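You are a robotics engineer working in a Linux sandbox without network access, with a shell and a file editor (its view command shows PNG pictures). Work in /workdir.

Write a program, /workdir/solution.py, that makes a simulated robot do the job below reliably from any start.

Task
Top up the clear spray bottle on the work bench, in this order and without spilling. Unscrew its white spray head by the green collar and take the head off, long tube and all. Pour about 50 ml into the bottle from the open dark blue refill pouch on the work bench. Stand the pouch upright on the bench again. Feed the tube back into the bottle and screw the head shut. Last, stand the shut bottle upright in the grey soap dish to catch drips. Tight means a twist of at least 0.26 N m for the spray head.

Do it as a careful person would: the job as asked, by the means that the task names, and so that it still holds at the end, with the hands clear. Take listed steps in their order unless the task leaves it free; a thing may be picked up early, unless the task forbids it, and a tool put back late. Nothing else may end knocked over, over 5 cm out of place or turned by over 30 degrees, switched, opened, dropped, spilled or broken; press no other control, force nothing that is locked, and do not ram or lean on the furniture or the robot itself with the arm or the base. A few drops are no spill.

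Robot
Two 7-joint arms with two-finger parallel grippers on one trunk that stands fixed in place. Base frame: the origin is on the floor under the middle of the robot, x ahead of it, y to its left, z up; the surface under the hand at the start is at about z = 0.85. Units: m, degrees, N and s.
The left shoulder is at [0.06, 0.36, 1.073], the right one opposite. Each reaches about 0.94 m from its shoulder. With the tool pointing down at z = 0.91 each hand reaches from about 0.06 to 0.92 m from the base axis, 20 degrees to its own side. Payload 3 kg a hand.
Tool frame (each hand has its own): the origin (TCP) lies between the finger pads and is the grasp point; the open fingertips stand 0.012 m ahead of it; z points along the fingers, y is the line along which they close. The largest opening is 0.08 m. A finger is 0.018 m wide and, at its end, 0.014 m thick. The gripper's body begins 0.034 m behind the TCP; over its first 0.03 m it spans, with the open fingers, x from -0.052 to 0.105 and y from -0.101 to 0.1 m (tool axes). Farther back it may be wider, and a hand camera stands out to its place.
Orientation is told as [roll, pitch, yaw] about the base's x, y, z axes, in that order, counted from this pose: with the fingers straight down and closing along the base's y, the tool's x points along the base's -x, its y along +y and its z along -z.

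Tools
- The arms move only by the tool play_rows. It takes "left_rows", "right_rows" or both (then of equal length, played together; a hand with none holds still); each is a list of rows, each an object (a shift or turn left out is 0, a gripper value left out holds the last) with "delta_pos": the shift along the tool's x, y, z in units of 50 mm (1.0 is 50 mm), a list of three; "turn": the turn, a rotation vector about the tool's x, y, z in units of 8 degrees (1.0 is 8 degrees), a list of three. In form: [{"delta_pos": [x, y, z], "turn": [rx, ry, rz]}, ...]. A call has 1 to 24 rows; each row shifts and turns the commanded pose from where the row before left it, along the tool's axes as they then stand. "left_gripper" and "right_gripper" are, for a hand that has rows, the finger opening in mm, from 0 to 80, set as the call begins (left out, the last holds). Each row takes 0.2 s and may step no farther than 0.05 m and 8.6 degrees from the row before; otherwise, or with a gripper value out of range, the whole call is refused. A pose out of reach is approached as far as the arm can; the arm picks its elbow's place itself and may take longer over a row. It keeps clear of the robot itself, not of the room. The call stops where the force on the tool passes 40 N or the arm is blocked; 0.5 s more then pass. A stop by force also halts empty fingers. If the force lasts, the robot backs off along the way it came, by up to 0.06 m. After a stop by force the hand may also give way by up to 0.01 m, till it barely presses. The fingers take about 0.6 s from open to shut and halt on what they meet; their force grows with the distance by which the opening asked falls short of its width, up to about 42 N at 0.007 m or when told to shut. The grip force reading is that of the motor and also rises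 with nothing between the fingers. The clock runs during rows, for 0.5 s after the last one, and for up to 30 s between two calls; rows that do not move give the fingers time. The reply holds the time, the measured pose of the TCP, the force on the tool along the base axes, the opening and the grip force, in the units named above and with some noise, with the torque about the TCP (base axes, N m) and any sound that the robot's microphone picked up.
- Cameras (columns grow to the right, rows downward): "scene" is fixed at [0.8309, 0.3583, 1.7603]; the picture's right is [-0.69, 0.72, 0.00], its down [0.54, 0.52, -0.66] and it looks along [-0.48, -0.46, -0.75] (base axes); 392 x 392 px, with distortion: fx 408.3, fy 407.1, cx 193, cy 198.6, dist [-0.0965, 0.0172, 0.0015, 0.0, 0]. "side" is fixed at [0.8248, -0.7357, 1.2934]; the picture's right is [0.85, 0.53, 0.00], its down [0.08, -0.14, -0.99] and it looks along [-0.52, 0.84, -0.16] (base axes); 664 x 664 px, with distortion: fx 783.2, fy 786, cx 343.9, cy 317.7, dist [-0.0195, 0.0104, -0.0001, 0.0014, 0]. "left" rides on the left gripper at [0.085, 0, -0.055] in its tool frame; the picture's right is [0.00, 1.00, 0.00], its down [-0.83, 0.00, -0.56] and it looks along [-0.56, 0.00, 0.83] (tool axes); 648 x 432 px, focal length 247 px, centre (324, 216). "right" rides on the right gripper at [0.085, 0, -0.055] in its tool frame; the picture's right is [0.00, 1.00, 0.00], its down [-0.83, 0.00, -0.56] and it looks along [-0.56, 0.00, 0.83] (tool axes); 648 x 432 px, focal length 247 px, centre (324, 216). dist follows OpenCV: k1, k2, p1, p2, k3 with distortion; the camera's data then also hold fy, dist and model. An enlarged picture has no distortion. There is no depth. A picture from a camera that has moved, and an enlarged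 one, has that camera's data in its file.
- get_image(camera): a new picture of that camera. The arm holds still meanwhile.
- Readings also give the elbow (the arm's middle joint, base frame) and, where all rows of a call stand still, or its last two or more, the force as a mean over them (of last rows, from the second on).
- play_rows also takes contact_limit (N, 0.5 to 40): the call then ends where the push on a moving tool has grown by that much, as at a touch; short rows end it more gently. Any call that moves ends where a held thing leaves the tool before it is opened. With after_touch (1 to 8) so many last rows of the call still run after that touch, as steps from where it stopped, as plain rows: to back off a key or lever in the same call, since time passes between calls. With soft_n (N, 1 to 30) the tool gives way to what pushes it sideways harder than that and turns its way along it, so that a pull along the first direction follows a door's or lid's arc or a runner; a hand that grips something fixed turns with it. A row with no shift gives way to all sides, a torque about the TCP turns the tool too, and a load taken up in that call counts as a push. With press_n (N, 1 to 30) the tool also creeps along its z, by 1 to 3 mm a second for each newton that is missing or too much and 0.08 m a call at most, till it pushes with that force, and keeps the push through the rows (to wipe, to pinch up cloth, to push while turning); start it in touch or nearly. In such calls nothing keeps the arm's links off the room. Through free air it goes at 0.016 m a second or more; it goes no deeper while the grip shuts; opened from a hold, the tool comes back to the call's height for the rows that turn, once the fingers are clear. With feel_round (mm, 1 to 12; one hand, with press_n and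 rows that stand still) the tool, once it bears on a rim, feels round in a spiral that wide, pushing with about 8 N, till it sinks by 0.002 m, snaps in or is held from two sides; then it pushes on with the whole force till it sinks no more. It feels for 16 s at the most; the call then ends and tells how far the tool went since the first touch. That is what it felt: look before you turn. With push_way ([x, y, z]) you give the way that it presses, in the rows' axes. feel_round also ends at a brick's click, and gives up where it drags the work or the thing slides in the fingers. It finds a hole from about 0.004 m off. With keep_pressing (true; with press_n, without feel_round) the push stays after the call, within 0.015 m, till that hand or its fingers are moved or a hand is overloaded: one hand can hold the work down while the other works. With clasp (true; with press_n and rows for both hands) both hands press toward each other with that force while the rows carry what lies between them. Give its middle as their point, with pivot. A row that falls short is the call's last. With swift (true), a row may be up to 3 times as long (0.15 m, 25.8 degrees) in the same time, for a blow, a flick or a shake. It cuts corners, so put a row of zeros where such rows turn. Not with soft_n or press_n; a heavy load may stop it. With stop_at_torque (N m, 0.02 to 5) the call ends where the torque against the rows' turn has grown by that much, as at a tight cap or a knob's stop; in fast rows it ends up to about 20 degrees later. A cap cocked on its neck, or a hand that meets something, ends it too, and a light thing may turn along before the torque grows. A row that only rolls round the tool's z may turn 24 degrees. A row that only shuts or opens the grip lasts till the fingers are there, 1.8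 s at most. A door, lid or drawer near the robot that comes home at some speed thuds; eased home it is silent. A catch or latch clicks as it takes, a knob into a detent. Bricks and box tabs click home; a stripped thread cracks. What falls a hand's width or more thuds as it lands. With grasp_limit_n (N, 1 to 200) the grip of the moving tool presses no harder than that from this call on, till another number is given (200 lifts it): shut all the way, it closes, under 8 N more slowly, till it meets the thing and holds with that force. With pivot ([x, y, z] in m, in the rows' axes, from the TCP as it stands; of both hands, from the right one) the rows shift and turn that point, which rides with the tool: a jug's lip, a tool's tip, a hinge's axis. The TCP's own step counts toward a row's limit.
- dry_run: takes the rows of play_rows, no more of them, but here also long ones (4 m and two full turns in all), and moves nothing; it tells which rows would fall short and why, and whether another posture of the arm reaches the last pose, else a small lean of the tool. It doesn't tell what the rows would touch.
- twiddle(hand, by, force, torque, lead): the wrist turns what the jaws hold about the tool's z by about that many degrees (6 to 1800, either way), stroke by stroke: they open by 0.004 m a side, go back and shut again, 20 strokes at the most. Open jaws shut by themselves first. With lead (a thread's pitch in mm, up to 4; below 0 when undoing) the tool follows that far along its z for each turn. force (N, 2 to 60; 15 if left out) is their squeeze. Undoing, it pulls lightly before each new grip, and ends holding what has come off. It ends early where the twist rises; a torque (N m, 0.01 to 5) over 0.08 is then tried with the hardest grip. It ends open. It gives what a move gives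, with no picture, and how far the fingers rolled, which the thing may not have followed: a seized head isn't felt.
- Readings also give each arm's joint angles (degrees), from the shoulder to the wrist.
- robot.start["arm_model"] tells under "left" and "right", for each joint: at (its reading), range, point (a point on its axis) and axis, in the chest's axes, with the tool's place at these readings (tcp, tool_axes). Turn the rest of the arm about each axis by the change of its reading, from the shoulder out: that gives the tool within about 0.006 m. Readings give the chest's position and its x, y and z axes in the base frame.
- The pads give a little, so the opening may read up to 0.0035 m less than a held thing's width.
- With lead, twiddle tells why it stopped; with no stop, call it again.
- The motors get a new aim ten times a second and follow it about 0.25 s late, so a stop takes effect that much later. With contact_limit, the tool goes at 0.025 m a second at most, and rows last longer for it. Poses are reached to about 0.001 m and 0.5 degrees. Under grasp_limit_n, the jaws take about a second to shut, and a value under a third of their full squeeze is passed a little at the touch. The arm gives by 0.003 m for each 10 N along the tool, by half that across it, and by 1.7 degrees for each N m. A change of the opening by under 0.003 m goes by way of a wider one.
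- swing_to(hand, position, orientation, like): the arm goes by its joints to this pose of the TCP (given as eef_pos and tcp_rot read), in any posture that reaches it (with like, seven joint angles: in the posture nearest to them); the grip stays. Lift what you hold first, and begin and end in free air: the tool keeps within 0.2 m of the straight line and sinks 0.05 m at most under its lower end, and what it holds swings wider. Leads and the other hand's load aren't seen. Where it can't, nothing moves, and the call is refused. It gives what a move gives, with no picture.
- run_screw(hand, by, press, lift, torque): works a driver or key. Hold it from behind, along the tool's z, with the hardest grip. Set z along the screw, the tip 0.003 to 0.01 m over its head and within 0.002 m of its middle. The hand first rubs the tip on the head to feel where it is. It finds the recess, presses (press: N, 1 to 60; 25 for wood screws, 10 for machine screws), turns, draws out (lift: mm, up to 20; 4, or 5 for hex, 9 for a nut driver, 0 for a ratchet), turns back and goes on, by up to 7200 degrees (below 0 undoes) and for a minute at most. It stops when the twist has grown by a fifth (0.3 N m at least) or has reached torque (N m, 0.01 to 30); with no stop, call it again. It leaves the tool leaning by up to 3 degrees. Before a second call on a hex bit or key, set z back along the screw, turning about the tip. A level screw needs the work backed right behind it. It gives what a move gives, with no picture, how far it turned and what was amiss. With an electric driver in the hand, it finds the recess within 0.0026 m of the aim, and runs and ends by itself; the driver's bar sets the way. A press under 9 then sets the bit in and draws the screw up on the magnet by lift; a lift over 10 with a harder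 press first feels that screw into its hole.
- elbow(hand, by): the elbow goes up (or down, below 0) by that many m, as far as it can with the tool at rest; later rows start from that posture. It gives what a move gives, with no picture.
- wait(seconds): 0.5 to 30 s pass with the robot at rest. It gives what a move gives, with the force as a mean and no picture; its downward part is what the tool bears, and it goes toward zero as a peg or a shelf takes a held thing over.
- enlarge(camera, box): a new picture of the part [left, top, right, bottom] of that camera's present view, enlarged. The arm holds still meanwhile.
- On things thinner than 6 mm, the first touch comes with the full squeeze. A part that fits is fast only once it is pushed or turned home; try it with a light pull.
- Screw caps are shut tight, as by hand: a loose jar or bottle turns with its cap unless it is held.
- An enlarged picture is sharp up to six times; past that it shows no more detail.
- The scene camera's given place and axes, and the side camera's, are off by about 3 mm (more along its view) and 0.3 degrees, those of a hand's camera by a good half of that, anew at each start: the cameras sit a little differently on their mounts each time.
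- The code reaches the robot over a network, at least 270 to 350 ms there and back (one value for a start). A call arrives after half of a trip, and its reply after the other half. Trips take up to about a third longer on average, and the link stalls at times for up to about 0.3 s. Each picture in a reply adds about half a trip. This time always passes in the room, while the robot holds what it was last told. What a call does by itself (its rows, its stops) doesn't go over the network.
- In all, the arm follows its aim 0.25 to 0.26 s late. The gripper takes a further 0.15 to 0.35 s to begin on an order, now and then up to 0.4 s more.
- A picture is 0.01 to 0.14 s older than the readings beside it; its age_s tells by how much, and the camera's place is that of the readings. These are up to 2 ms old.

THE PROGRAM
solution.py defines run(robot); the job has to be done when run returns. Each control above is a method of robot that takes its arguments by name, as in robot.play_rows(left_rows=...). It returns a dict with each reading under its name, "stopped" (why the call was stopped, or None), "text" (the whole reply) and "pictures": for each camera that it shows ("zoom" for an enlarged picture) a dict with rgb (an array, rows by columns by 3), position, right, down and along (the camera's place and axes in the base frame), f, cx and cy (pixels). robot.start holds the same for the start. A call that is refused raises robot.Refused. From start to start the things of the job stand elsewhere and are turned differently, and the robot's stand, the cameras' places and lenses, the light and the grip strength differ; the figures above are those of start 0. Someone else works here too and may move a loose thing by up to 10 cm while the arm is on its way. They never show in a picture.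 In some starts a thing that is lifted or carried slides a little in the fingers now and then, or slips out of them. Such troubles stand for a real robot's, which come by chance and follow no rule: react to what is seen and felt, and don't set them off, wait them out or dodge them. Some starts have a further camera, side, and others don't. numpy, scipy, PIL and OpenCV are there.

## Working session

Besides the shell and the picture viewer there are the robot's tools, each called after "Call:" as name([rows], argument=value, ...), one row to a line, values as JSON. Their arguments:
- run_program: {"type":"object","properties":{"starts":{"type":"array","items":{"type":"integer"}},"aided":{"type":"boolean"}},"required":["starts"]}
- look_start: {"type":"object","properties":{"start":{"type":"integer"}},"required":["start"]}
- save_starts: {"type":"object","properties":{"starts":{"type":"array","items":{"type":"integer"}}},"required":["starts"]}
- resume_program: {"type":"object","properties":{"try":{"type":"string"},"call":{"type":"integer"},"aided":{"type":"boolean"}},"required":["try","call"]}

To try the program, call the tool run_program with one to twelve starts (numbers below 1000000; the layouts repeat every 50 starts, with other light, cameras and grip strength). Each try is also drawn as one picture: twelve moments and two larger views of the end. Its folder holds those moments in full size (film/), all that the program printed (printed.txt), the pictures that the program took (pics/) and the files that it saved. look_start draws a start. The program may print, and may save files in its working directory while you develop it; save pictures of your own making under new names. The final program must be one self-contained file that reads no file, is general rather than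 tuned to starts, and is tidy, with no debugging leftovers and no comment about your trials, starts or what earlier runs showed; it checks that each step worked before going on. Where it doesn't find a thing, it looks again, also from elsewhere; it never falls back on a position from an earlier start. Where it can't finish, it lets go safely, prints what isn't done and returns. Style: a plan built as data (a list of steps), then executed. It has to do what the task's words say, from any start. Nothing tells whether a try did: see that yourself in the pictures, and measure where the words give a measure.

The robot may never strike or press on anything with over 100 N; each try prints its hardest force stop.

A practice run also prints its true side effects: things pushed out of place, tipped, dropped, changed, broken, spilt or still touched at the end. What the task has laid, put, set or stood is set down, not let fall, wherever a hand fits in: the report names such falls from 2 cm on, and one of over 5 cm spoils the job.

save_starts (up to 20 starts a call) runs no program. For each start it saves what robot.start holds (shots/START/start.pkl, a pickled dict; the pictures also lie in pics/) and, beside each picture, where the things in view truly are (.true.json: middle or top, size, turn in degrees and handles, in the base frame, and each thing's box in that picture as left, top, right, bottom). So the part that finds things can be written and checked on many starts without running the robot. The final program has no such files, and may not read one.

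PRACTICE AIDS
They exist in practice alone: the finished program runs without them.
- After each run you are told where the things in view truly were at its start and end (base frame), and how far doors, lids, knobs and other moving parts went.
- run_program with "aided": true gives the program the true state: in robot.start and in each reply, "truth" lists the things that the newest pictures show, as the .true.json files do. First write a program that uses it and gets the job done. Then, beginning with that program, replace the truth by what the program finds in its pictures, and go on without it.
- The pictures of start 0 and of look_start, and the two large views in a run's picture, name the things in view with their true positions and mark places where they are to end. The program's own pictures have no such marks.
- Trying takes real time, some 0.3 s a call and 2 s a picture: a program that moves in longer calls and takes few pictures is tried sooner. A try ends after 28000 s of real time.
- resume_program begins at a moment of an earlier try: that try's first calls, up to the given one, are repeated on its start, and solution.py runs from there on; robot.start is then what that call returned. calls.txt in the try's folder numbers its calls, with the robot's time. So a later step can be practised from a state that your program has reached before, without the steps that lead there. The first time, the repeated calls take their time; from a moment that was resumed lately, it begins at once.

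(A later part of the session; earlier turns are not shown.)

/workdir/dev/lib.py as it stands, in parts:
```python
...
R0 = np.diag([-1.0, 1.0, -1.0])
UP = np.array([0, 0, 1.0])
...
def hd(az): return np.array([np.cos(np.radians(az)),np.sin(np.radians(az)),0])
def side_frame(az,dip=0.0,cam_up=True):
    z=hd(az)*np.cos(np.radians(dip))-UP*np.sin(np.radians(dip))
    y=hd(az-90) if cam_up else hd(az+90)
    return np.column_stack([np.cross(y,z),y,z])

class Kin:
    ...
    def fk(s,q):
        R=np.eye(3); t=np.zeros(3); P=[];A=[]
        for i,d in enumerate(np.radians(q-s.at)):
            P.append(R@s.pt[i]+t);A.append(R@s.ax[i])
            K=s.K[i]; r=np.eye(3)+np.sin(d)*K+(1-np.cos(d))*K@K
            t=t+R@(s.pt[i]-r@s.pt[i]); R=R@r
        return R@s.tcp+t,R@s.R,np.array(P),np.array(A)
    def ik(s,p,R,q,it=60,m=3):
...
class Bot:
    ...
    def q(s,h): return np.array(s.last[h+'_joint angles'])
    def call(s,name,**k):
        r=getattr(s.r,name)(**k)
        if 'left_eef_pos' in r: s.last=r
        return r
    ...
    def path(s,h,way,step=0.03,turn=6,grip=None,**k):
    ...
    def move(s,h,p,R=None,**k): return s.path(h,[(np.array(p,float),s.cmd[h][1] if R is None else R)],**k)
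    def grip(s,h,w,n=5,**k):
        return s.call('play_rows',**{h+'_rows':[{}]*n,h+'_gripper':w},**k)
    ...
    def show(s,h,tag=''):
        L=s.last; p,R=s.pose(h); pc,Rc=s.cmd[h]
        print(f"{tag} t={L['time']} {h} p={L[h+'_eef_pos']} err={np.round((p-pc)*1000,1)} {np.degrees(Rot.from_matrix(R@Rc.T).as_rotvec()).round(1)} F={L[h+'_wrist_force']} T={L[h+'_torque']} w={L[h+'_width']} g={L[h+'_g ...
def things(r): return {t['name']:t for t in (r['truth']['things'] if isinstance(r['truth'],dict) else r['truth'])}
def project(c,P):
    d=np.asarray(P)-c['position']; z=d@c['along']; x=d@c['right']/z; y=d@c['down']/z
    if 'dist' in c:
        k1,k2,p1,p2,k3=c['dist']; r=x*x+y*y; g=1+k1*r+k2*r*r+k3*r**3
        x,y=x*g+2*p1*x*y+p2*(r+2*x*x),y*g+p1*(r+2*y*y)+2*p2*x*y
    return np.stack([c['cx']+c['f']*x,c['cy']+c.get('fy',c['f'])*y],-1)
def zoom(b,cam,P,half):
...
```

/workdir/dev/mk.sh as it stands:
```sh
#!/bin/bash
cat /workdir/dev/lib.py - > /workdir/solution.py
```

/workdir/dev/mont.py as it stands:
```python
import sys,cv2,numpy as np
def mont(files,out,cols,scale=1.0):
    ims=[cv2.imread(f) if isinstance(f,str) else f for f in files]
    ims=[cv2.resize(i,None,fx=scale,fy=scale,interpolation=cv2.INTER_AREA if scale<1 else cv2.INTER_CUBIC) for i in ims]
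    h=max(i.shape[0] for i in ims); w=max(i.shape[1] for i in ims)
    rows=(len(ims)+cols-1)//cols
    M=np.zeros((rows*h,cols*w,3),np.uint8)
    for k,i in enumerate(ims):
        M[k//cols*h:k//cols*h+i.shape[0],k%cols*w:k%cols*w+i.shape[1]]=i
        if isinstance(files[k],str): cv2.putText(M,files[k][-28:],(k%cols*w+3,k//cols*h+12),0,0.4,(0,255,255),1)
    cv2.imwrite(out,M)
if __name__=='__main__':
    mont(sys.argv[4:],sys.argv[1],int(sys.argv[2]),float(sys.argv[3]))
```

```bash
cd /workdir; cat >> dev/lib.py <<'E'
def jmove(b,h,p,R,like,**k):
    K=Kin(b.r.start['arm_model'][h],np.array(b.r.start['chest position'])) if 'arm_model' in b.r.start else b.K[h]
    q1,ok=K.ik(p,R,like); q0=b.q(h); print('jmove',h,ok,q1.round(0))
    n=int(np.abs(q1-q0).max()/8)+1
    way=[K.fk(q0+(q1-q0)*t)[:2] for t in np.linspace(0,1,n+1)[1:-1]]+[(p,R)]
    return b.path(h,way,step=0.045,turn=8,**k)
E
dev/mk.sh <<'E'
def run(robot):
    b=Bot(robot); T=things(robot.start)
    B=np.array(T['spray bottle']['centre']); P=np.array(T['open refill pouch']['centre'])
    C=np.array([B[0],B[1],1.08])
    R=side_frame(-90,0)
    r=jmove(b,'left',C-hd(-90)*0.13+UP*0.15,R,like=[7,-6,2,148,97,85,38]); print(r['text']); print(r.keys())
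    r=b.move('left',C-hd(-90)*0.13-UP*0.0,R); b.show('left'); print(r['pictures'].keys())
    r=zoom(b,'left',C+UP*0.01,0.07); print(r['text'],{k:(v if k!='rgb' else v.shape) for k,v in r['pictures']['zoom'].items()},r.keys())
    zoom(b,'left',C-UP*0.12,0.13)
    b.path('left',[(C-hd(a)*0.11-UP*0.05,side_frame(a,0)) for a in range(-96,-181,-6)]); b.show('left')
    zoom(b,'left',C+UP*0.01,0.07)
    zoom(b,'left',C-UP*0.12,0.13)
    yaw=T['open refill pouch']['yaw']
    S=P+hd(yaw)*0.05; S[2]=1.09
    b.move('right',S+[0.05,0,0.06],R0); zoom(b,'right',S,0.05)
    b.move('right',S+[0,-0.1,0.2],R0)
    R=side_frame(yaw-90,0)
    Q=P-hd(yaw-90)*0.12
    jmove(b,'right',np.r_[Q[:2],1.25],R,like=[-16,10,-20,136,110,57,16]); b.show('right')
    b.move('right',np.r_[Q[:2],1.03],R); b.show('right')
    zoom(b,'right',np.r_[P[:2],1.07],0.08)
    zoom(b,'right',np.r_[P[:2],0.97],0.14)
    for s in (1,1,1,5,5,5,20,20,20):
        r=b.call('wait',seconds=s); print(s,r['right_wrist_force'],r['right_torque'],r['left_wrist_force'],r['left_torque'])
    print(r['text'])
E
```

```text
(no output)
```

Call:
run_program(starts=[0], aided=true)

```text
start 0: the program ran to its end; ended at 111 s after 23 calls; force stops 0; side effects: none; picture: runs/004_start0/film.png
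truly, at the start (base frame, m): spray bottle middle [0.462, 0.1, 0.969], turned -90.0 degrees; open refill pouch middle [0.446, -0.179, 0.975], turned 166.0 degrees; bench top top [0.585, -0.02, 0.85], turned -90.0 degrees; soap dish middle [0.612, 0.061, 0.862], turned 53.0 degrees; spray head middle [0.462, 0.1, 0.999], turned -90.0 degrees; spray nozzle middle [0.462, 0.052, 1.12], turned to 90.0 degrees (shut 0.0, open 90.0); trigger middle [0.462, 0.067, 1.088], turned to -0.0 degrees (shut 0.0, open 19.0); junior shampoo bottle middle [0.87, 0.17, 1.439], turned -80.0 degrees; shower gel bottle middle [0.87, 0.06, 1.43], turned -98.0 degrees
truly, at the end (base frame, m): spray bottle middle [0.462, 0.1, 0.969], turned -90.0 degrees; open refill pouch middle [0.446, -0.179, 0.975], turned 166.0 degrees; bench top top [0.585, -0.02, 0.85], turned -90.0 degrees; soap dish middle [0.612, 0.061, 0.862], turned 53.0 degrees; trigger middle [0.462, 0.067, 1.088], turned to -0.0 degrees (shut 0.0, open 19.0); spray head middle [0.462, 0.1, 0.999], turned -90.0 degrees; spray nozzle middle [0.462, 0.052, 1.12], turned to 90.0 degrees (shut 0.0, open 90.0); vial cap middle [0.802, 0.05, 0.904], turned -90.0 degrees; measuring jug middle [0.672, -0.27, 0.922], turned -120.0 degrees; oil vial middle [0.802, 0.05, 0.879], turned -90.0 degrees; scouring sponge middle [0.56, 0.35, 0.865]; funnel middle [0.782, 0.27, 0.912], turned -90.0 degrees; bottle brush middle [0.557, -0.6, 0.882], turned -88.0 degrees; plastic tumbler middle [0.852, -0.13, 0.896], turned -90.0 degrees; bar of soap middle [0.71, 0.51, 0.865], turned -75.0 degrees
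truly, parts that move: spray nozzle turns from 0 (shut) to 90 (open) degrees: 90 at the start, 90 to 90 on the way, 90 at the end; trigger turns from 0 (shut) to 19 (open) degrees: -0 at the start, -0 to -0 on the way, -0 at the end
cy of its own {'position': array([0.4639, 0.2841, 1.164 ]), 'right': array([-1.    ,  0.0029,  0.0029]), 'down': array([-7.000e-04,  5.600e-01, -8.285e-01]), 'along': array([-0.004 , -0.8285, -0.56  ]), 'f': 600.2, 'cx': 319.1, 'cy': 342.2, 'age_s': 0.031, 'rgb': (432, 648, 3)} dict_keys(['stopped', 'text', '2.43 times; it has an f, cx and cy of its own', 'truth', 'pictures'])
 t=11.4 left p=[0.5712, 0.1155, 1.0304] err=[-0.8 15.5  0.4] [ 0.2 -0.3  7.9] F=[0.0, -1.2, 0.5] T=[0.04, -0.02, 0.02] w=0.08 g=0.0 q=[9.0, 78.0, 10.0, 23.0, 54.0, 157.0, 63.0] el=[0.382, 0.2973, 1.0579]
jmove right True [ -6. -39. -16. 152.  79.  90.  66.]
 t=22.2 right p=[0.4177, -0.2964, 1.2502] err=[ 0.7 -1.   0.2] [ 0.1  0.3 -0.2] F=[0.4, -0.1, 0.3] T=[0.02, 0.0, -0.01] w=0.0801 g=0.0 q=[-2.0, -40.0, -19.0, 152.0, 78.0, 88.0, 67.0] el=[-0.0828, -0.382, 1.3678]
 t=24.6 right p=[0.4179, -0.2943, 1.028] err=[ 0.9  1.1 -2. ] [ 0.1 -0.  -0.1] F=[0.0, 0.4, 0.0] T=[-0.01, 0.0, -0.03] w=0.0801 g=0.0 q=[1.0, -10.0, -26.0, 160.0, 79.0, 92.0, 30.0] el=[0.0766, -0.3972, 1.3982]
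1 [0.2, 0.2, 0.1] [-0.02, -0.02, 0.03] [-0.6, 0.3, 0.0] [-0.02, 0.0, -0.03]
1 [0.1, -0.4, 0.4] [0.0, 0.0, 0.01] [-0.8, 0.0, -0.3] [0.0, -0.01, 0.01]
1 [0.0, 0.2, -0.5] [0.0, 0.0, 0.01] [0.3, 0.1, 0.1] [0.0, 0.0, -0.01]
5 [0.4, -0.5, -0.3] [0.03, -0.02, 0.01] [-0.3, 0.4, -0.5] [-0.01, -0.03, 0.01]
5 [0.7, -0.5, -0.7] [0.02, -0.02, 0.0] [0.9, -0.5, 0.0] [0.05, 0.04, 0.0]
5 [-0.1, 0.9, -0.3] [0.01, 0.0, -0.03] [0.3, -0.1, 0.0] [0.01, 0.01, 0.02]
20 [-0.7, 1.2, -0.2] [0.03, -0.02, 0.02] [-0.3, -0.1, 0.3] [0.02, 0.01, -0.02]
20 [-0.6, 0.7, -0.3] [0.03, -0.01, 0.0] [0.3, 0.0, 0.2] [0.0, 0.03, 0.01]
20 [-1.0, -1.1, 0.2] [0.0, 0.01, 0.0] [0.5, -1.0, 0.9] [-0.01, -0.04, -0.02]
time: 111.0
left_eef_pos: [0.5712, 0.1152, 1.0303]
left_tcp_rot: [173.7, 89.9, -178.3]
left_wrist_force: [0.5, -1.0, 0.9]
left_mean force: [-0.01, -0.02, -0.06]
left_torque: [-0.01, -0.04, -0.02]
left_width: 0.08
left_grip_force: 0.1
left_joint angles: [9.2, 78.2, 9.1, 22.3, 56.0, 157.1, 63.1]
left_elbow: [0.3824, 0.2946, 1.0564]
right_eef_pos: [0.4181, -0.2942, 1.0278]
right_tcp_rot: [-68.7, 89.9, -172.8]
right_wrist_force: [-1.0, -1.1, 0.2]
right_mean force: [0.09, 0.05, 0.03]
right_torque: [0.0, 0.01, 0.0]
right_width: 0.0801
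right_grip_force: 0.0
right_joint angles: [1.2, -10.0, -26.2, 159.5, 78.7, 91.3, 29.9]
right_elbow: [0.0766, -0.3972, 1.3982]
chest position: [0.0, 0.0001, 1.0731]
chest axes: [[1.0, 0.0, 0.0], [0.0, 1.0, 0.0], [0.0, 0.0, 1.0]]
```

```bash
cd /workdir; ls runs/004_start0 runs/004_start0/pics | tr '\n' ' '; head -c 2500 runs/004_start0/printed.txt; cut -c1-150 runs/004_start0/calls.txt | head -8; python3 dev/mont.py tmp/m.png 3 1 runs/004_start0/pics/*zoom.png
```

```text
runs/004_start0: calls.txt film film.png pics printed.txt solution.py  runs/004_start0/pics: 000_left.json 000_left.png 000_right.json 000_right.png 000_scene.json 000_scene.png 000_side.json 000_side.png 004_zoom.json 004_zoom.png 005_zoom.json 005_zoom.png 007_zoom.json 007_zoom.png 009_zoom.json 009_zoom.png 011_zoom.json 011_zoom.png 017_zoom.json 017_zoom.png 018_zoom.json 018_zoom.png jmove left True [ -2. -22. -10. 142.  81.  98.  59.]
time: 4.8
left_eef_pos: [0.4621, 0.2297, 1.2305]
left_tcp_rot: [114.7, 89.7, -155.2]
left_wrist_force: [0.1, 0.0, -0.6]
left_torque: [-0.03, -0.03, -0.03]
left_width: 0.08
left_grip_force: 0.0
left_joint angles: [2.6, -22.1, -13.8, 141.7, 80.6, 96.3, 60.0]
left_elbow: [0.0157, 0.3807, 1.3972]
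right_eef_pos: [0.443, -0.198, 1.3843]
right_tcp_rot: [0.0, 0.0, 0.0]
right_wrist_force: [-0.1, -1.1, 0.0]
right_torque: [0.04, -0.03, 0.02]
right_width: 0.0801
right_grip_force: 0.1
right_joint angles: [11.2, -17.5, 8.7, 90.1, 2.7, 107.2, 20.3]
right_elbow: [0.0415, -0.3515, 1.397]
left joints allow a turn about the tool's z of: [270.0, -50.0]
chest position: [0.0001, -0.0001, 1.0731]
chest axes: [[1.0, 0.0, -0.0001], [0.0, 1.0, 0.0002], [0.0001, -0.0002, 1.0]]
dict_keys(['stopped', 'text', 'time', 'left_eef_pos', 'left_tcp_rot', 'left_wrist_force', 'left_torque', 'left_width', 'left_grip_force', 'left_joint angles', 'left_elbow', 'right_eef_pos', 'right_tcp_rot', 'right_wrist_force', 'right_torque', 'right_width', 'right_grip_force', 'right_joint angles', 'right_elbow', "left joints allow a turn about the tool's z of", 'chest position', 'chest axes', 'truth', 'pictures'])
 t=6.6 left p=[0.4639, 0.2289, 1.0801] err=[ 1.9 -1.1  0.1] [-0.2  0.  -0.1] F=[0.1, -0.4, -0.7] T=[-0.02, 0.02, 0.0] w=0.08 g=0.1 q=[3.0, -6.0, -15.0, 146.0, 80.0, 97.0, 38.0] el=[0.1072, 0.3746, 1.3965]
dict_keys([])
2.43 times; it has an f, cx and cy of its own {'position': array([0.4639, 0.2841, 1.164 ]), 'right': array([-1.    ,  0.0029,  0.0029]), 'down': array([-7.000e-04,  5.600e-01, -8.285e-01]), 'along': array([-0.004 , -0.8285, -0.56  ]), 'f': 600.2, 'cx': 319.1, 'cy': 342.2, 'age_s': 0.031, 'rgb': (432, 648, 3)} dict_keys(['stopped', 'text', '2.43 times; it has an f, cx and cy of its own', 'truth', 'pictures'])
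 t=11.4 left p=[0.5712, 0.1155, 1.0304] err=[-0.8 15.5  0.4] [ 0.2 -0.3  7.9] F=[0.0, -1.2, 0.5] T=[0.04, -0.02, 0.02] w=0.08 g=0.0 q=[9.0, 78.0, 10.0, 23.0, 54.0, 157.0, 63.0] el=[0.382, 0.2973, 1.0579]
jmove right True [ -6. -39. -16. 152.  79.  90.  66.]
 t=22.2 right p=[0.4177, -0.2964, 1.2502] err=[ 0.7 -1.   0.2] [ 0.1  0.3 -0.2] F=[0.4, -0.1, 0.3] T=[0.02, 0.0, -0.01] w=0.0801 g=0.0 q=[-2.0, -40.0, -19.0, 152.0, 78.0, 88.0, 67.0] el=[-0.0828, -0.382, 1.3678]
 t=24.6 right p=[0.4179, -0.2943, 1.028] err=[ 0.9  1.1 -2. ] [ 0.1 -0.  -0.1] F=[0.0, 0.4, 0.0] T=[-0.01, 0.0, -0.03] w=0.0801 g=0.0 q=[1.0, -10.0, -26.0, 160.0, 791 4.8 s play_rows
2 6.6 s play_rows
3 6.9 s enlarge
4 7.4 s enlarge
5 11.4 s play_rows
6 11.7 s enlarge
7 12.2 s enlarge
8 14.8 s play_rows
```

View /workdir/tmp/m.png

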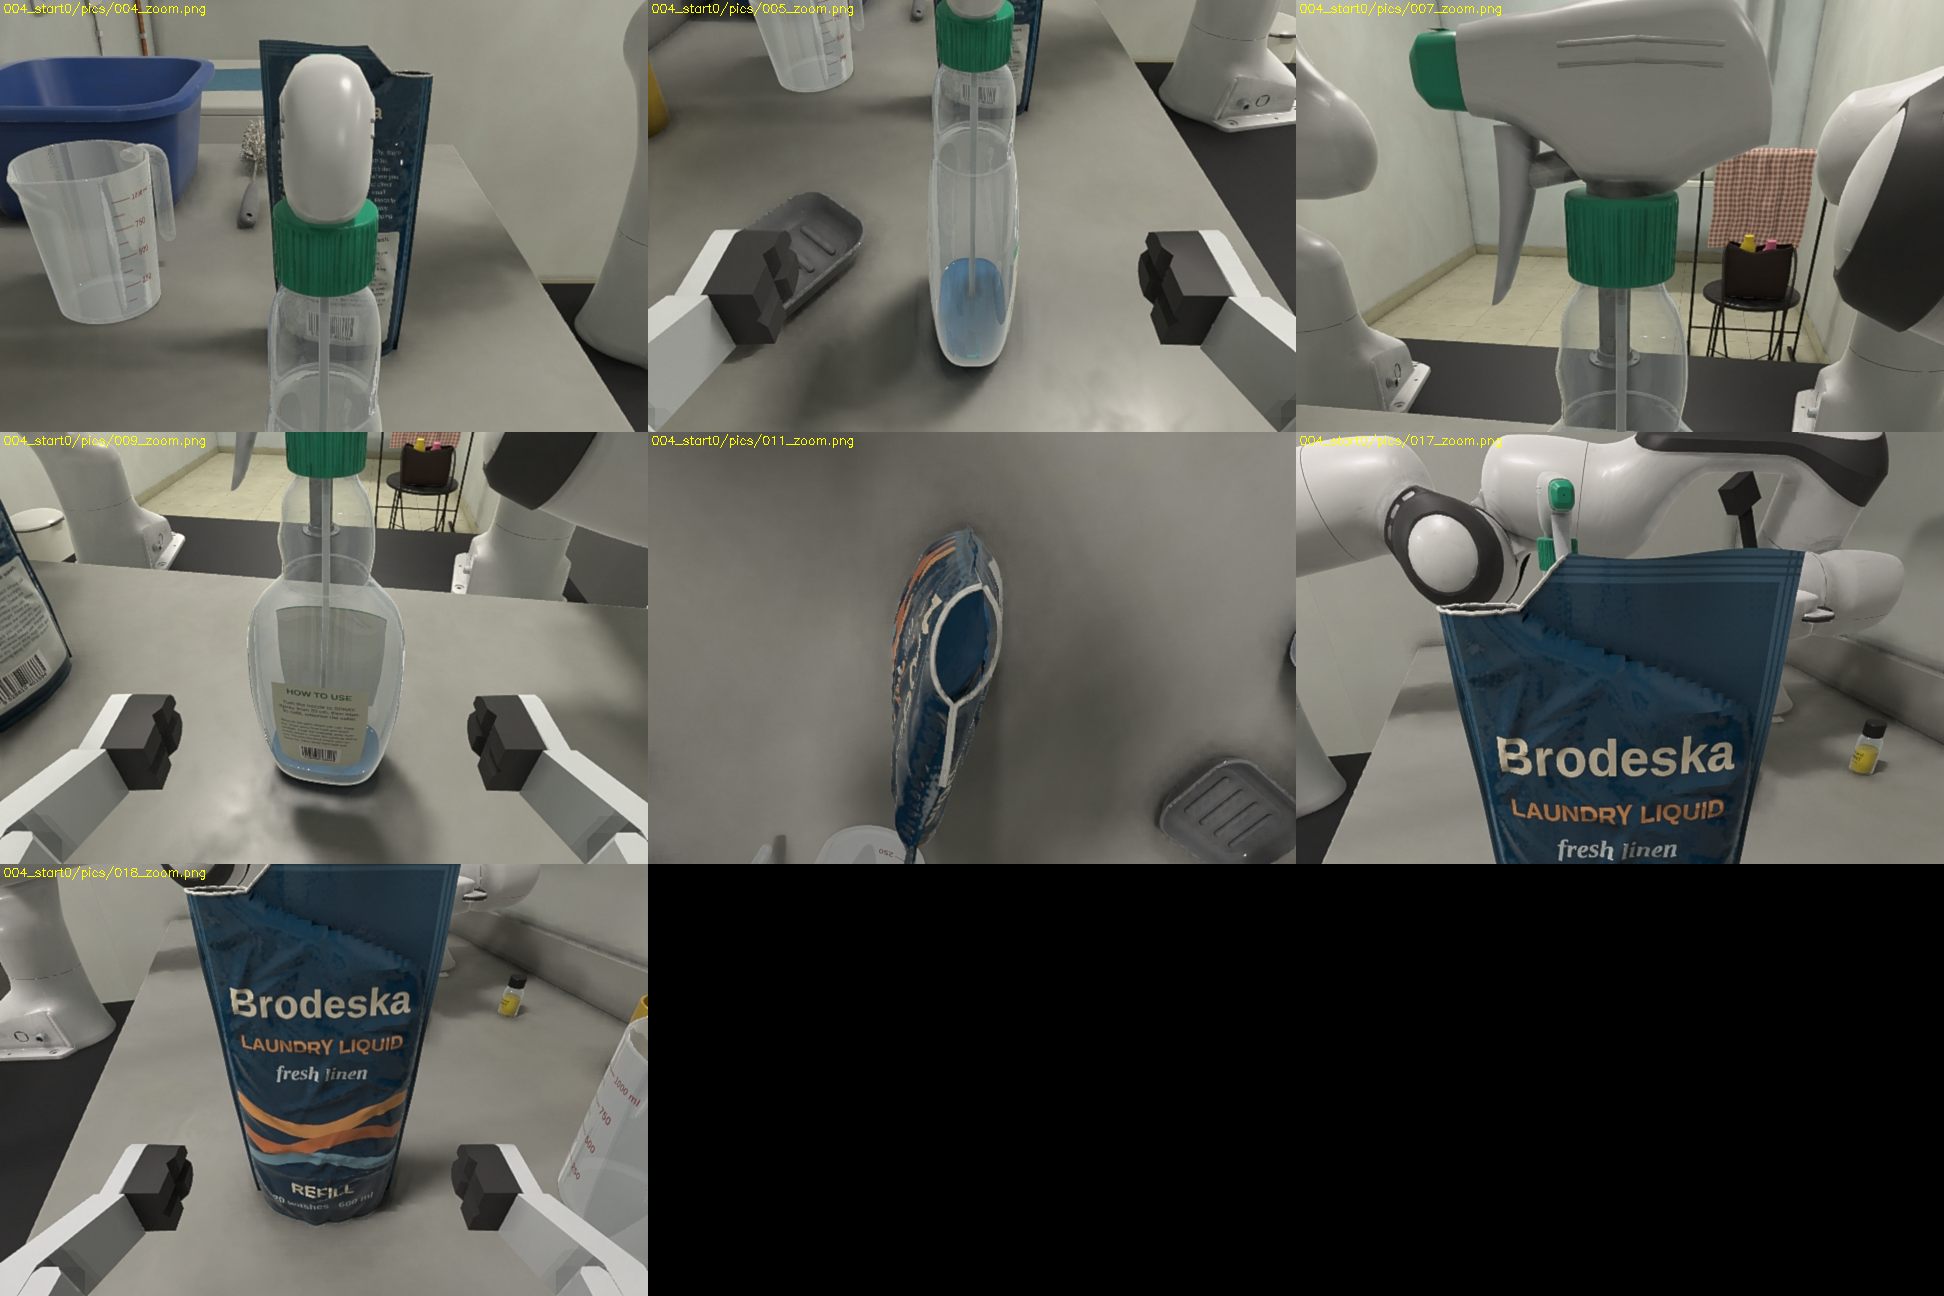

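```bash
cd /workdir; cat > dev/rect.py <<'E'
import sys,json; sys.path.insert(0,'/workdir/dev')
from lib import *
from mont import mont
def load(f):
    c={k:(np.array(v) if isinstance(v,list) else v) for k,v in json.load(open(f[:-4]+'.json')).items()}
    c['rgb']=cv2.imread(f)[...,::-1].copy(); return c
def rect(c,o,u,v,ur,vr,res,grid=0.01):
    U,V=np.meshgrid(np.arange(ur[0],ur[1],res),np.arange(vr[1],vr[0],-res))
    px=project(c,np.array(o)+U[...,None]*np.array(u)+V[...,None]*np.array(v)).astype(np.float32)
    im=cv2.remap(c['rgb'][...,::-1].copy(),px[...,0],px[...,1],cv2.INTER_CUBIC)
    if grid:
        ov=im.copy()
        for g in np.arange(np.ceil(ur[0]/grid),ur[1]/grid):
            x=int(round((g*grid-ur[0])/res)); cv2.line(ov,(x,0),(x,9999),(0,255,255),1); 
        for g in np.arange(np.ceil(vr[0]/grid),vr[1]/grid):
            y=int(round((vr[1]-g*grid)/res)); cv2.line(ov,(0,y),(9999,y),(0,255,255),1)
        im=cv2.addWeighted(im,0.75,ov,0.25,0)
        for g in np.arange(np.ceil(ur[0]/grid),ur[1]/grid): cv2.putText(im,'%d'%round(g*grid*1000),(int((g*grid-ur[0])/res)-8,10),0,0.35,(0,0,255),1)
        for g in np.arange(np.ceil(vr[0]/grid),vr[1]/grid): cv2.putText(im,'%d'%round(g*grid*1000),(0,int((vr[1]-g*grid)/res)+3),0,0.35,(0,0,255),1)
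    return im
E
python3 - <<'E'
import sys; sys.path.insert(0,'dev')
from rect import *
d='runs/004_start0/pics/'
o=[0.462,0.1,0.85]
a=rect(load(d+'007_zoom.png'),o,[0,1,0],UP,(-.07,.06),(0.17,0.3),0.00022)
b=rect(load(d+'009_zoom.png'),o,[0,1,0],UP,(-.07,.07),(-.02,0.24),0.00033)
c=rect(load(d+'017_zoom.png'),[0.446,-0.179,0.85],hd(166),UP,(-.08,.08),(0.12,0.27),0.00028)
e=rect(load(d+'018_zoom.png'),[0.446,-0.179,0.85],hd(166),UP,(-.08,.08),(-0.03,0.25),0.00036)
f=rect(load(d+'011_zoom.png'),[0.446,-0.179,1.079],hd(166),hd(256),(-.0,.08),(-0.03,0.03),0.00015)
g=rect(load(d+'005_zoom.png'),o,[1,0,0],UP,(-.05,.05),(-.02,0.24),0.00033)
mont([a,c,f,b,e,g],'tmp/m.png',3)
E
```

```text
(no output)
```

View /workdir/tmp/m.png

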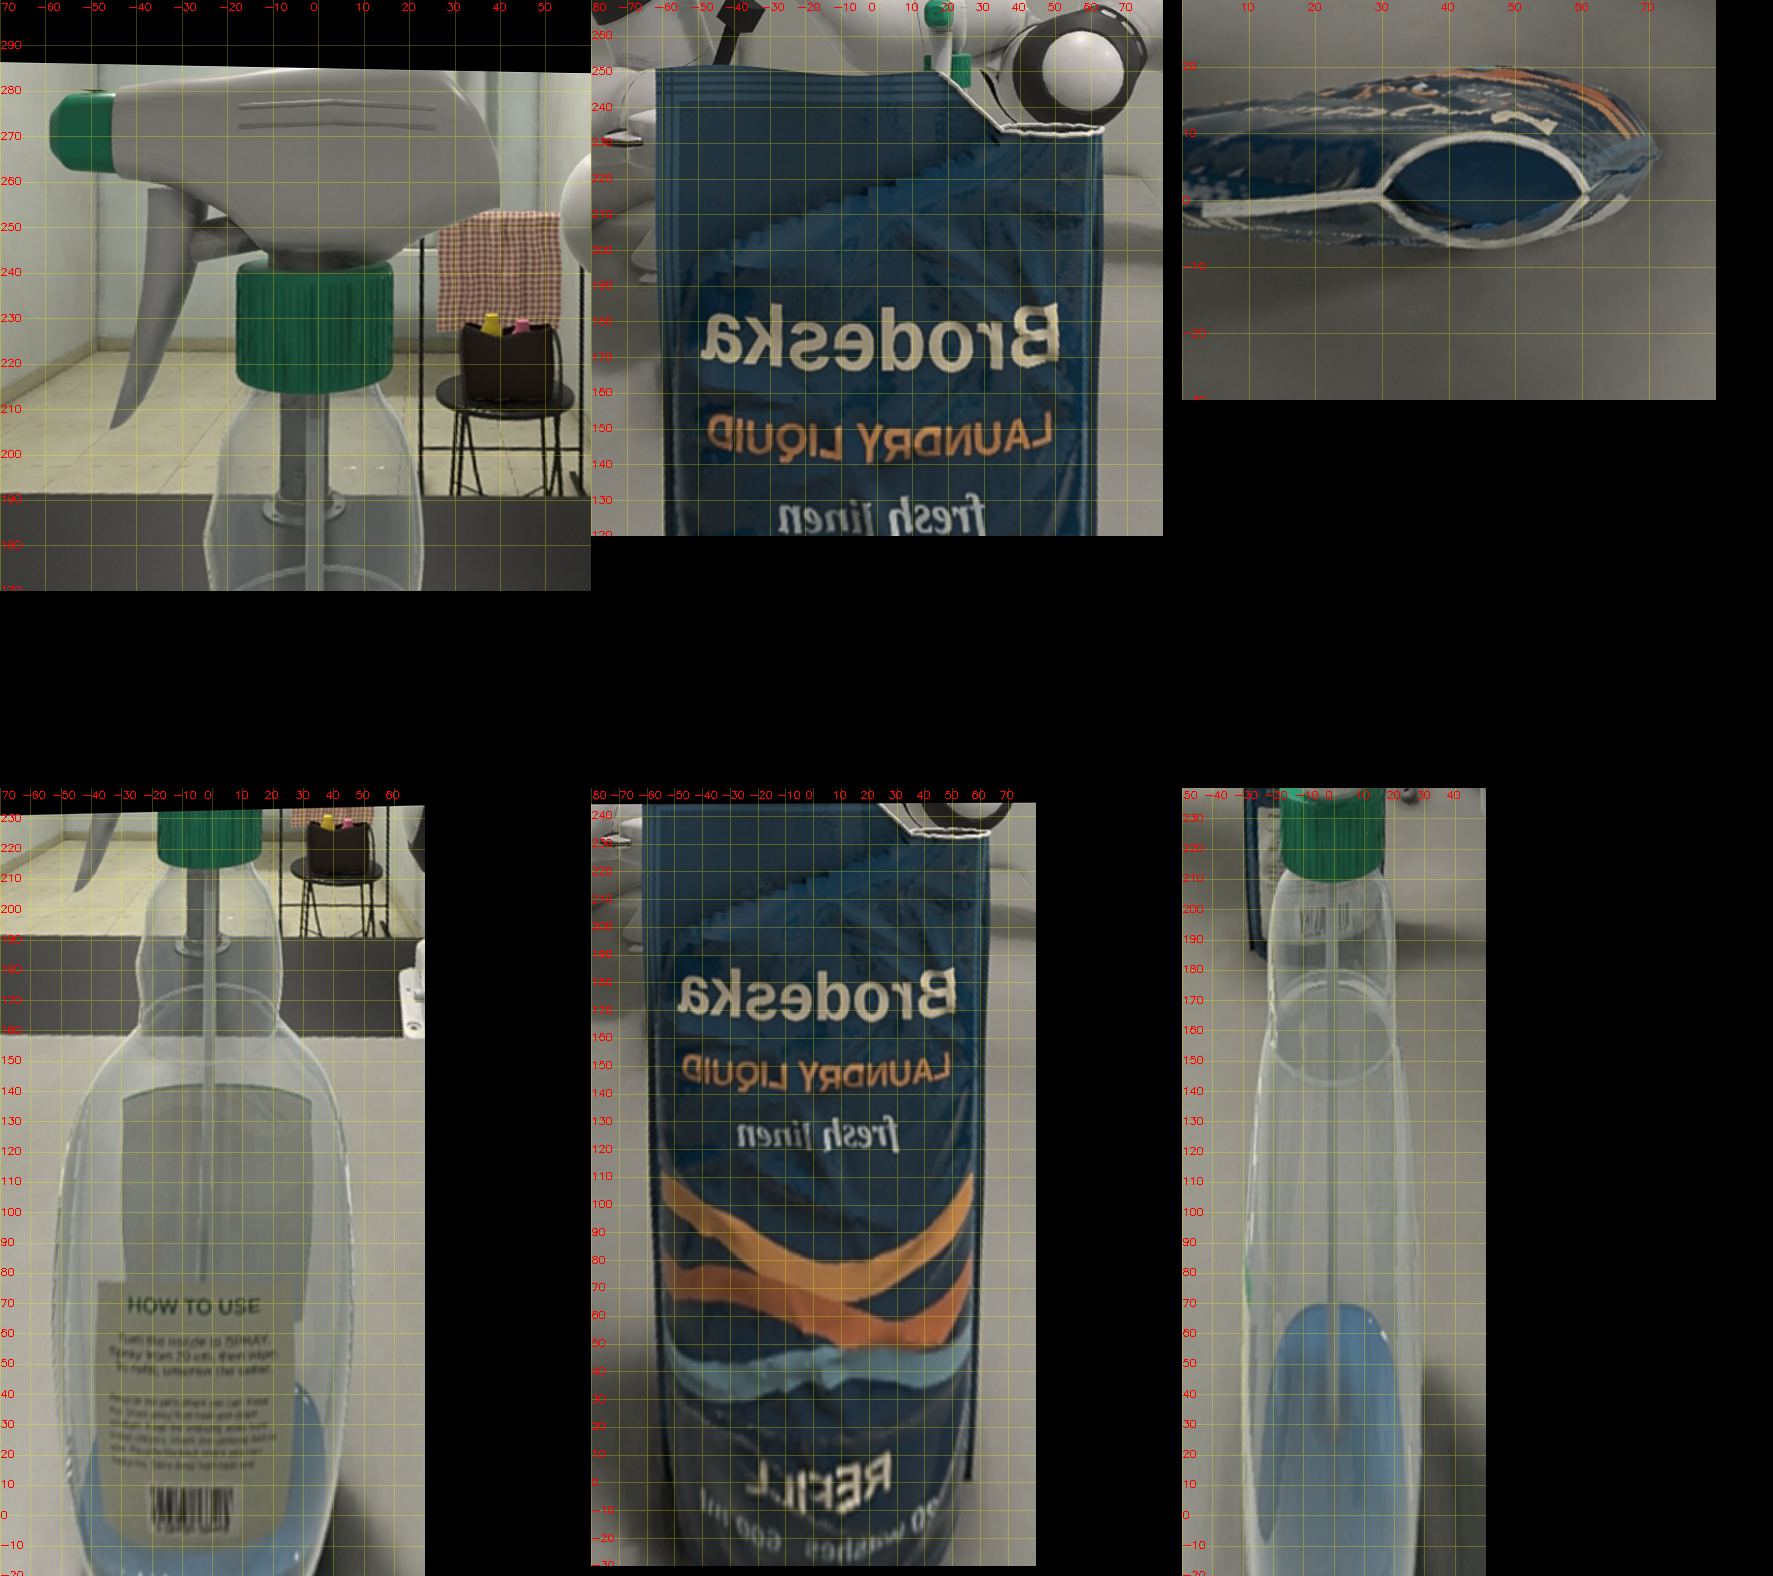

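```bash
cd /workdir; cat >> dev/lib.py <<'E'
def tr(b,names=('spray bottle','spray head')):
    T=things(b.last)
    print('    ',' | '.join(f"{n[-6:]} {T[n]['centre']} yaw {T[n].get('yaw')} tilt {T[n].get('tilt')} {T[n].get('foot_top_z')}" for n in names if n in T))
E
dev/mk.sh <<'E'
def run(robot):
    b=Bot(robot); T=things(robot.start)
    B=np.array(T['spray bottle']['centre'])
    C=np.array([B[0],B[1],1.079]); G=np.array([B[0],B[1]-0.018,0.94])
    R=side_frame(-120,0)
    jmove(b,'left',C-hd(-120)*0.09+UP*0.15,R,like=[7,-6,2,148,97,85,38])
    b.move('left',C-hd(-120)*0.09,R,grip=60); b.show('left')
    Rr=side_frame(90,0)
    jmove(b,'right',G-hd(90)*0.09+UP*0.28,Rr,like=[2,0,10,129,115,64,18])
    b.move('right',G-hd(90)*0.07); b.show('right')
    b.move('right',G,step=0.01); b.show('right')
    b.grip('right',0,6,grasp_limit_n=30); b.show('right');tr(b)
    b.move('left',C,step=0.01,contact_limit=5); b.show('left');tr(b)
    b.call('get_image',camera='left'); b.call('get_image',camera='right'); zoom(b,'side',C,0.12); zoom(b,'scene',C,0.12)
    b.grip('left',0,6); b.show('left');tr(b)
    for a in range(-110,-59,10):
        r=b.move('left',C,side_frame(a),turn=3); b.show('left',a); tr(b)
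        print([l for l in r['text'].split('\n') if 'sound' in l or 'hear' in l])
    b.call('get_image',camera='left'); b.call('get_image',camera='right'); zoom(b,'side',C,0.12); zoom(b,'scene',C,0.12)
E
```

```text
(no output)
```

Call:
run_program(starts=[34], aided=true)

```text
start 34: the program ran to its end; ended at 44 s after 23 calls; force stops 0; side effects: spray bench is still touched; spray bench/cap is still touched; picture: runs/005_start34/film.png
truly, at the start (base frame, m): spray bottle middle [0.43, 0.159, 0.969], turned -90.0 degrees; open refill pouch middle [0.465, -0.258, 0.975], turned 2.0 degrees; bench top top [0.585, -0.02, 0.85], turned -90.0 degrees; soap dish middle [0.641, 0.149, 0.862], turned -177.0 degrees; spray head middle [0.43, 0.158, 0.999], turned -90.0 degrees; spray nozzle middle [0.43, 0.111, 1.12], turned to 90.0 degrees (shut 0.0, open 90.0); trigger middle [0.43, 0.125, 1.088], turned to -0.0 degrees (shut 0.0, open 19.0); clay mask jar middle [0.87, -0.19, 1.367], turned -80.0 degrees; lid middle [0.87, -0.19, 1.39], turned -80.0 degrees; mouthwash bottle middle [0.87, -0.06, 1.448], turned -89.0 degrees; shower gel bottle middle [0.87, 0.06, 1.43], turned -98.0 degrees; measuring jug middle [0.64, -0.211, 0.922], turned -120.0 degrees
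truly, at the end (base frame, m): spray bottle middle [0.43, 0.159, 0.969], turned -90.0 degrees; open refill pouch middle [0.465, -0.258, 0.975], turned 2.0 degrees; bench top top [0.585, -0.02, 0.85], turned -90.0 degrees; soap dish middle [0.641, 0.149, 0.862], turned -177.0 degrees; spray head middle [0.43, 0.158, 1.0], turned -30.0 degrees; trigger middle [0.459, 0.142, 1.089], turned to -0.0 degrees (shut 0.0, open 19.0); spray nozzle middle [0.472, 0.134, 1.12], turned to 90.0 degrees (shut 0.0, open 90.0); scouring sponge middle [0.56, 0.35, 0.865]; vial cap middle [0.77, 0.109, 0.904], turned -90.0 degrees; oil vial middle [0.77, 0.109, 0.879], turned -90.0 degrees; funnel middle [0.75, 0.329, 0.912], turned -90.0 degrees; measuring jug middle [0.64, -0.211, 0.922], turned -120.0 degrees; plastic tumbler middle [0.82, -0.071, 0.896], turned -90.0 degrees
truly, parts that move: spray nozzle turns from 0 (shut) to 90 (open) degrees: 90 at the start, 90 to 90 on the way, 90 at the end; trigger turns from 0 (shut) to 19 (open) degrees: -0 at the start, -0 to -0 on the way, -0 at the end
606, 1.3805]
     bottle [0.43, 0.159, 0.969] yaw -90.0 tilt 0 [0.85, 1.088] | y head [0.43, 0.158, 0.999] yaw -90.0 tilt 0 [0.862, 1.137]
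 t=31.0 left p=[0.4302, 0.1595, 1.078] err=[ 0.2  0.5 -1. ] [-0.1 -0.   0. ] F=[-0.2, -0.2, -0.5] T=[0.0, -0.03, -0.01] w=0.032 g=52.3 q=[5.0, 5.0, -5.0, 133.0, 66.0, 110.0, 37.0] el=[0.1702, 0.3606, 1.3805]
     bottle [0.43, 0.159, 0.969] yaw -90.0 tilt 0 [0.85, 1.088] | y head [0.43, 0.158, 0.999] yaw -90.0 tilt 0 [0.862, 1.137]
-110 t=33.4 left p=[0.4302, 0.1589, 1.0791] err=[ 0.2 -0.1  0.1] [ 0.1  0.  -0.9] F=[-0.6, 0.5, -1.3] T=[0.13, -0.02, -0.45] w=0.032 g=52.2 q=[4.0, 0.0, -6.0, 140.0, 72.0, 104.0, 38.0] el=[0.1421, 0.3659, 1.3851]
     bottle [0.43, 0.159, 0.97] yaw -89.0 tilt 0 [0.85, 1.089] | y head [0.43, 0.158, 1.0] yaw -81.0 tilt 0 [0.862, 1.138]
[]
-100 t=35.1 left p=[0.4295, 0.1593, 1.0788] err=[-0.5  0.3 -0.2] [ 0.1 -0.2 -0.5] F=[0.6, -0.4, 0.2] T=[0.07, 0.0, -0.21] w=0.032 g=52.5 q=[4.0, -6.0, -6.0, 147.0, 80.0, 97.0, 38.0] el=[0.1074, 0.3648, 1.3972]
     bottle [0.429, 0.159, 0.969] yaw -90.0 tilt 0 [0.85, 1.089] | y head [0.43, 0.158, 1.0] yaw -71.0 tilt 0 [0.862, 1.137]
[]
-90 t=36.7 left p=[0.43, 0.159, 1.0786] err=[ 0.   0.  -0.4] [ 0.1 -0.  -0.1] F=[-1.1, -0.1, 0.0] T=[0.08, 0.04, -0.03] w=0.032 g=51.5 q=[4.0, -12.0, -5.0, 154.0, 88.0, 90.0, 38.0] el=[0.0727, 0.3692, 1.3981]
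     bottle [0.43, 0.159, 0.969] yaw -90.0 tilt 0 [0.85, 1.088] | y head [0.43, 0.158, 1.0] yaw -60.0 tilt 0 [0.862, 1.137]
[]
-80 t=38.5 left p=[0.4299, 0.1594, 1.0789] err=[-0.1  0.4 -0.1] [0.1 0.1 0. ] F=[-1.0, -0.2, -2.1] T=[0.08, 0.03, 0.0] w=0.032 g=51.6 q=[5.0, -18.0, -4.0, 160.0, 98.0, 82.0, 38.0] el=[0.0365, 0.3671, 1.3982]
     bottle [0.43, 0.159, 0.969] yaw -90.0 tilt 0 [0.85, 1.089] | y head [0.43, 0.158, 1.0] yaw -50.0 tilt 0 [0.862, 1.137]
[]
-70 t=40.3 left p=[0.4295, 0.1592, 1.0787] err=[-0.5  0.2 -0.3] [ 0.1 -0.1  0.1] F=[-0.5, 0.4, 0.1] T=[-0.01, -0.01, 0.0] w=0.032 g=52.1 q=[6.0, -24.0, -1.0, 165.0, 110.0, 74.0, 36.0] el=[0.0032, 0.3649, 1.391]
     bottle [0.43, 0.159, 0.969] yaw -90.0 tilt 0 [0.85, 1.088] | y head [0.43, 0.158, 1.0] yaw -40.0 tilt 0 [0.862, 1.137]
[]
-60 t=42.0 left p=[0.4297, 0.1592, 1.0788] err=[-0.3  0.2 -0.2] [ 0.1  0.  -0.1] F=[-0.8, 0.4, -0.2] T=[-0.03, -0.02, 0.04] w=0.032 g=52.0 q=[9.0, -30.0, 3.0, 169.0, 124.0, 65.0, 34.0] el=[-0.0226, 0.3701, 1.3838]
     bottle [0.43, 0.159, 0.969] yaw -90.0 tilt 0 [0.85, 1.088] | y head [0.43, 0.158, 1.0] yaw -30.0 tilt 0 [0.862, 1.137]
[]
```

```bash
cd /workdir; head -c 1500 runs/005_start34/printed.txt; python3 dev/mont.py tmp/m.png 4 0.7 $(ls runs/005_start34/pics/*.png | grep -v 000_)
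```

```text
jmove left True [ -2.   1. -10. 117.  68. 126.  55.]
 t=6.2 left p=[0.4756, 0.237, 1.0779] err=[ 0.6  0.1 -1.1] [-0.3 -0.  -0. ] F=[0.7, 0.0, -0.1] T=[0.02, -0.02, 0.02] w=0.0601 g=0.0 q=[-1.0, 13.0, -10.0, 122.0, 60.0, 119.0, 36.0] el=[0.2111, 0.3743, 1.3643]
jmove right True [ 13. -17.  19. 138. 112.  66.  56.]
 t=16.1 right p=[0.4321, 0.0714, 0.938] err=[ 2.1  0.4 -2. ] [ 0.1 -0.1  0.1] F=[0.5, -0.5, -0.5] T=[-0.01, 0.02, -0.01] w=0.0801 g=0.1 q=[26.0, 20.0, 8.0, 137.0, 120.0, 76.0, 18.0] el=[0.2232, -0.2706, 1.3437]
 t=18.4 right p=[0.4296, 0.141, 0.9401] err=[-0.4 -0.   0.1] [-0.   0.   0.2] F=[-0.6, 0.2, 0.5] T=[-0.01, -0.01, -0.01] w=0.0801 g=0.0 q=[30.0, 24.0, 11.0, 129.0, 126.0, 70.0, 19.0] el=[0.2279, -0.2455, 1.3314]
 t=21.8 right p=[0.4296, 0.1409, 0.9402] err=[-0.4 -0.1  0.2] [-0.  -0.   0.1] F=[0.0, 0.4, 0.1] T=[0.01, -0.02, 0.01] w=0.0508 g=30.8 q=[30.0, 24.0, 11.0, 129.0, 126.0, 70.0, 19.0] el=[0.2279, -0.2455, 1.3314]
     bottle [0.43, 0.159, 0.969] yaw -90.0 tilt 0 [0.85, 1.088] | y head [0.43, 0.158, 0.999] yaw -90.0 tilt 0 [0.862, 1.137]
 t=26.3 left p=[0.4301, 0.1594, 1.078] err=[ 0.1  0.4 -1. ] [-0.2 -0.1  0. ] F=[0.2, -1.3, 0.1] T=[-0.02, 0.01, 0.0] w=0.0601 g=0.0 q=[5.0, 5.0, -5.0, 133.0, 66.0, 110.0, 37.0] el=[0.1702, 0.3606, 1.3805]
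     bottle [0.43, 0.159, 0.969] yaw -90.0 tilt 0 [0.85, 1.088] | y head [0.43, 0.158, 0.999] yaw -90.0 tilt 0 [0.862, 1.137]
 t=31.0 left p=[0.4302, 0.1595, 1.078] err=[ 0.2  0.5 -1. ] [-0.1 -0.   0. ] F=[-0.2, -0.2, -0
```

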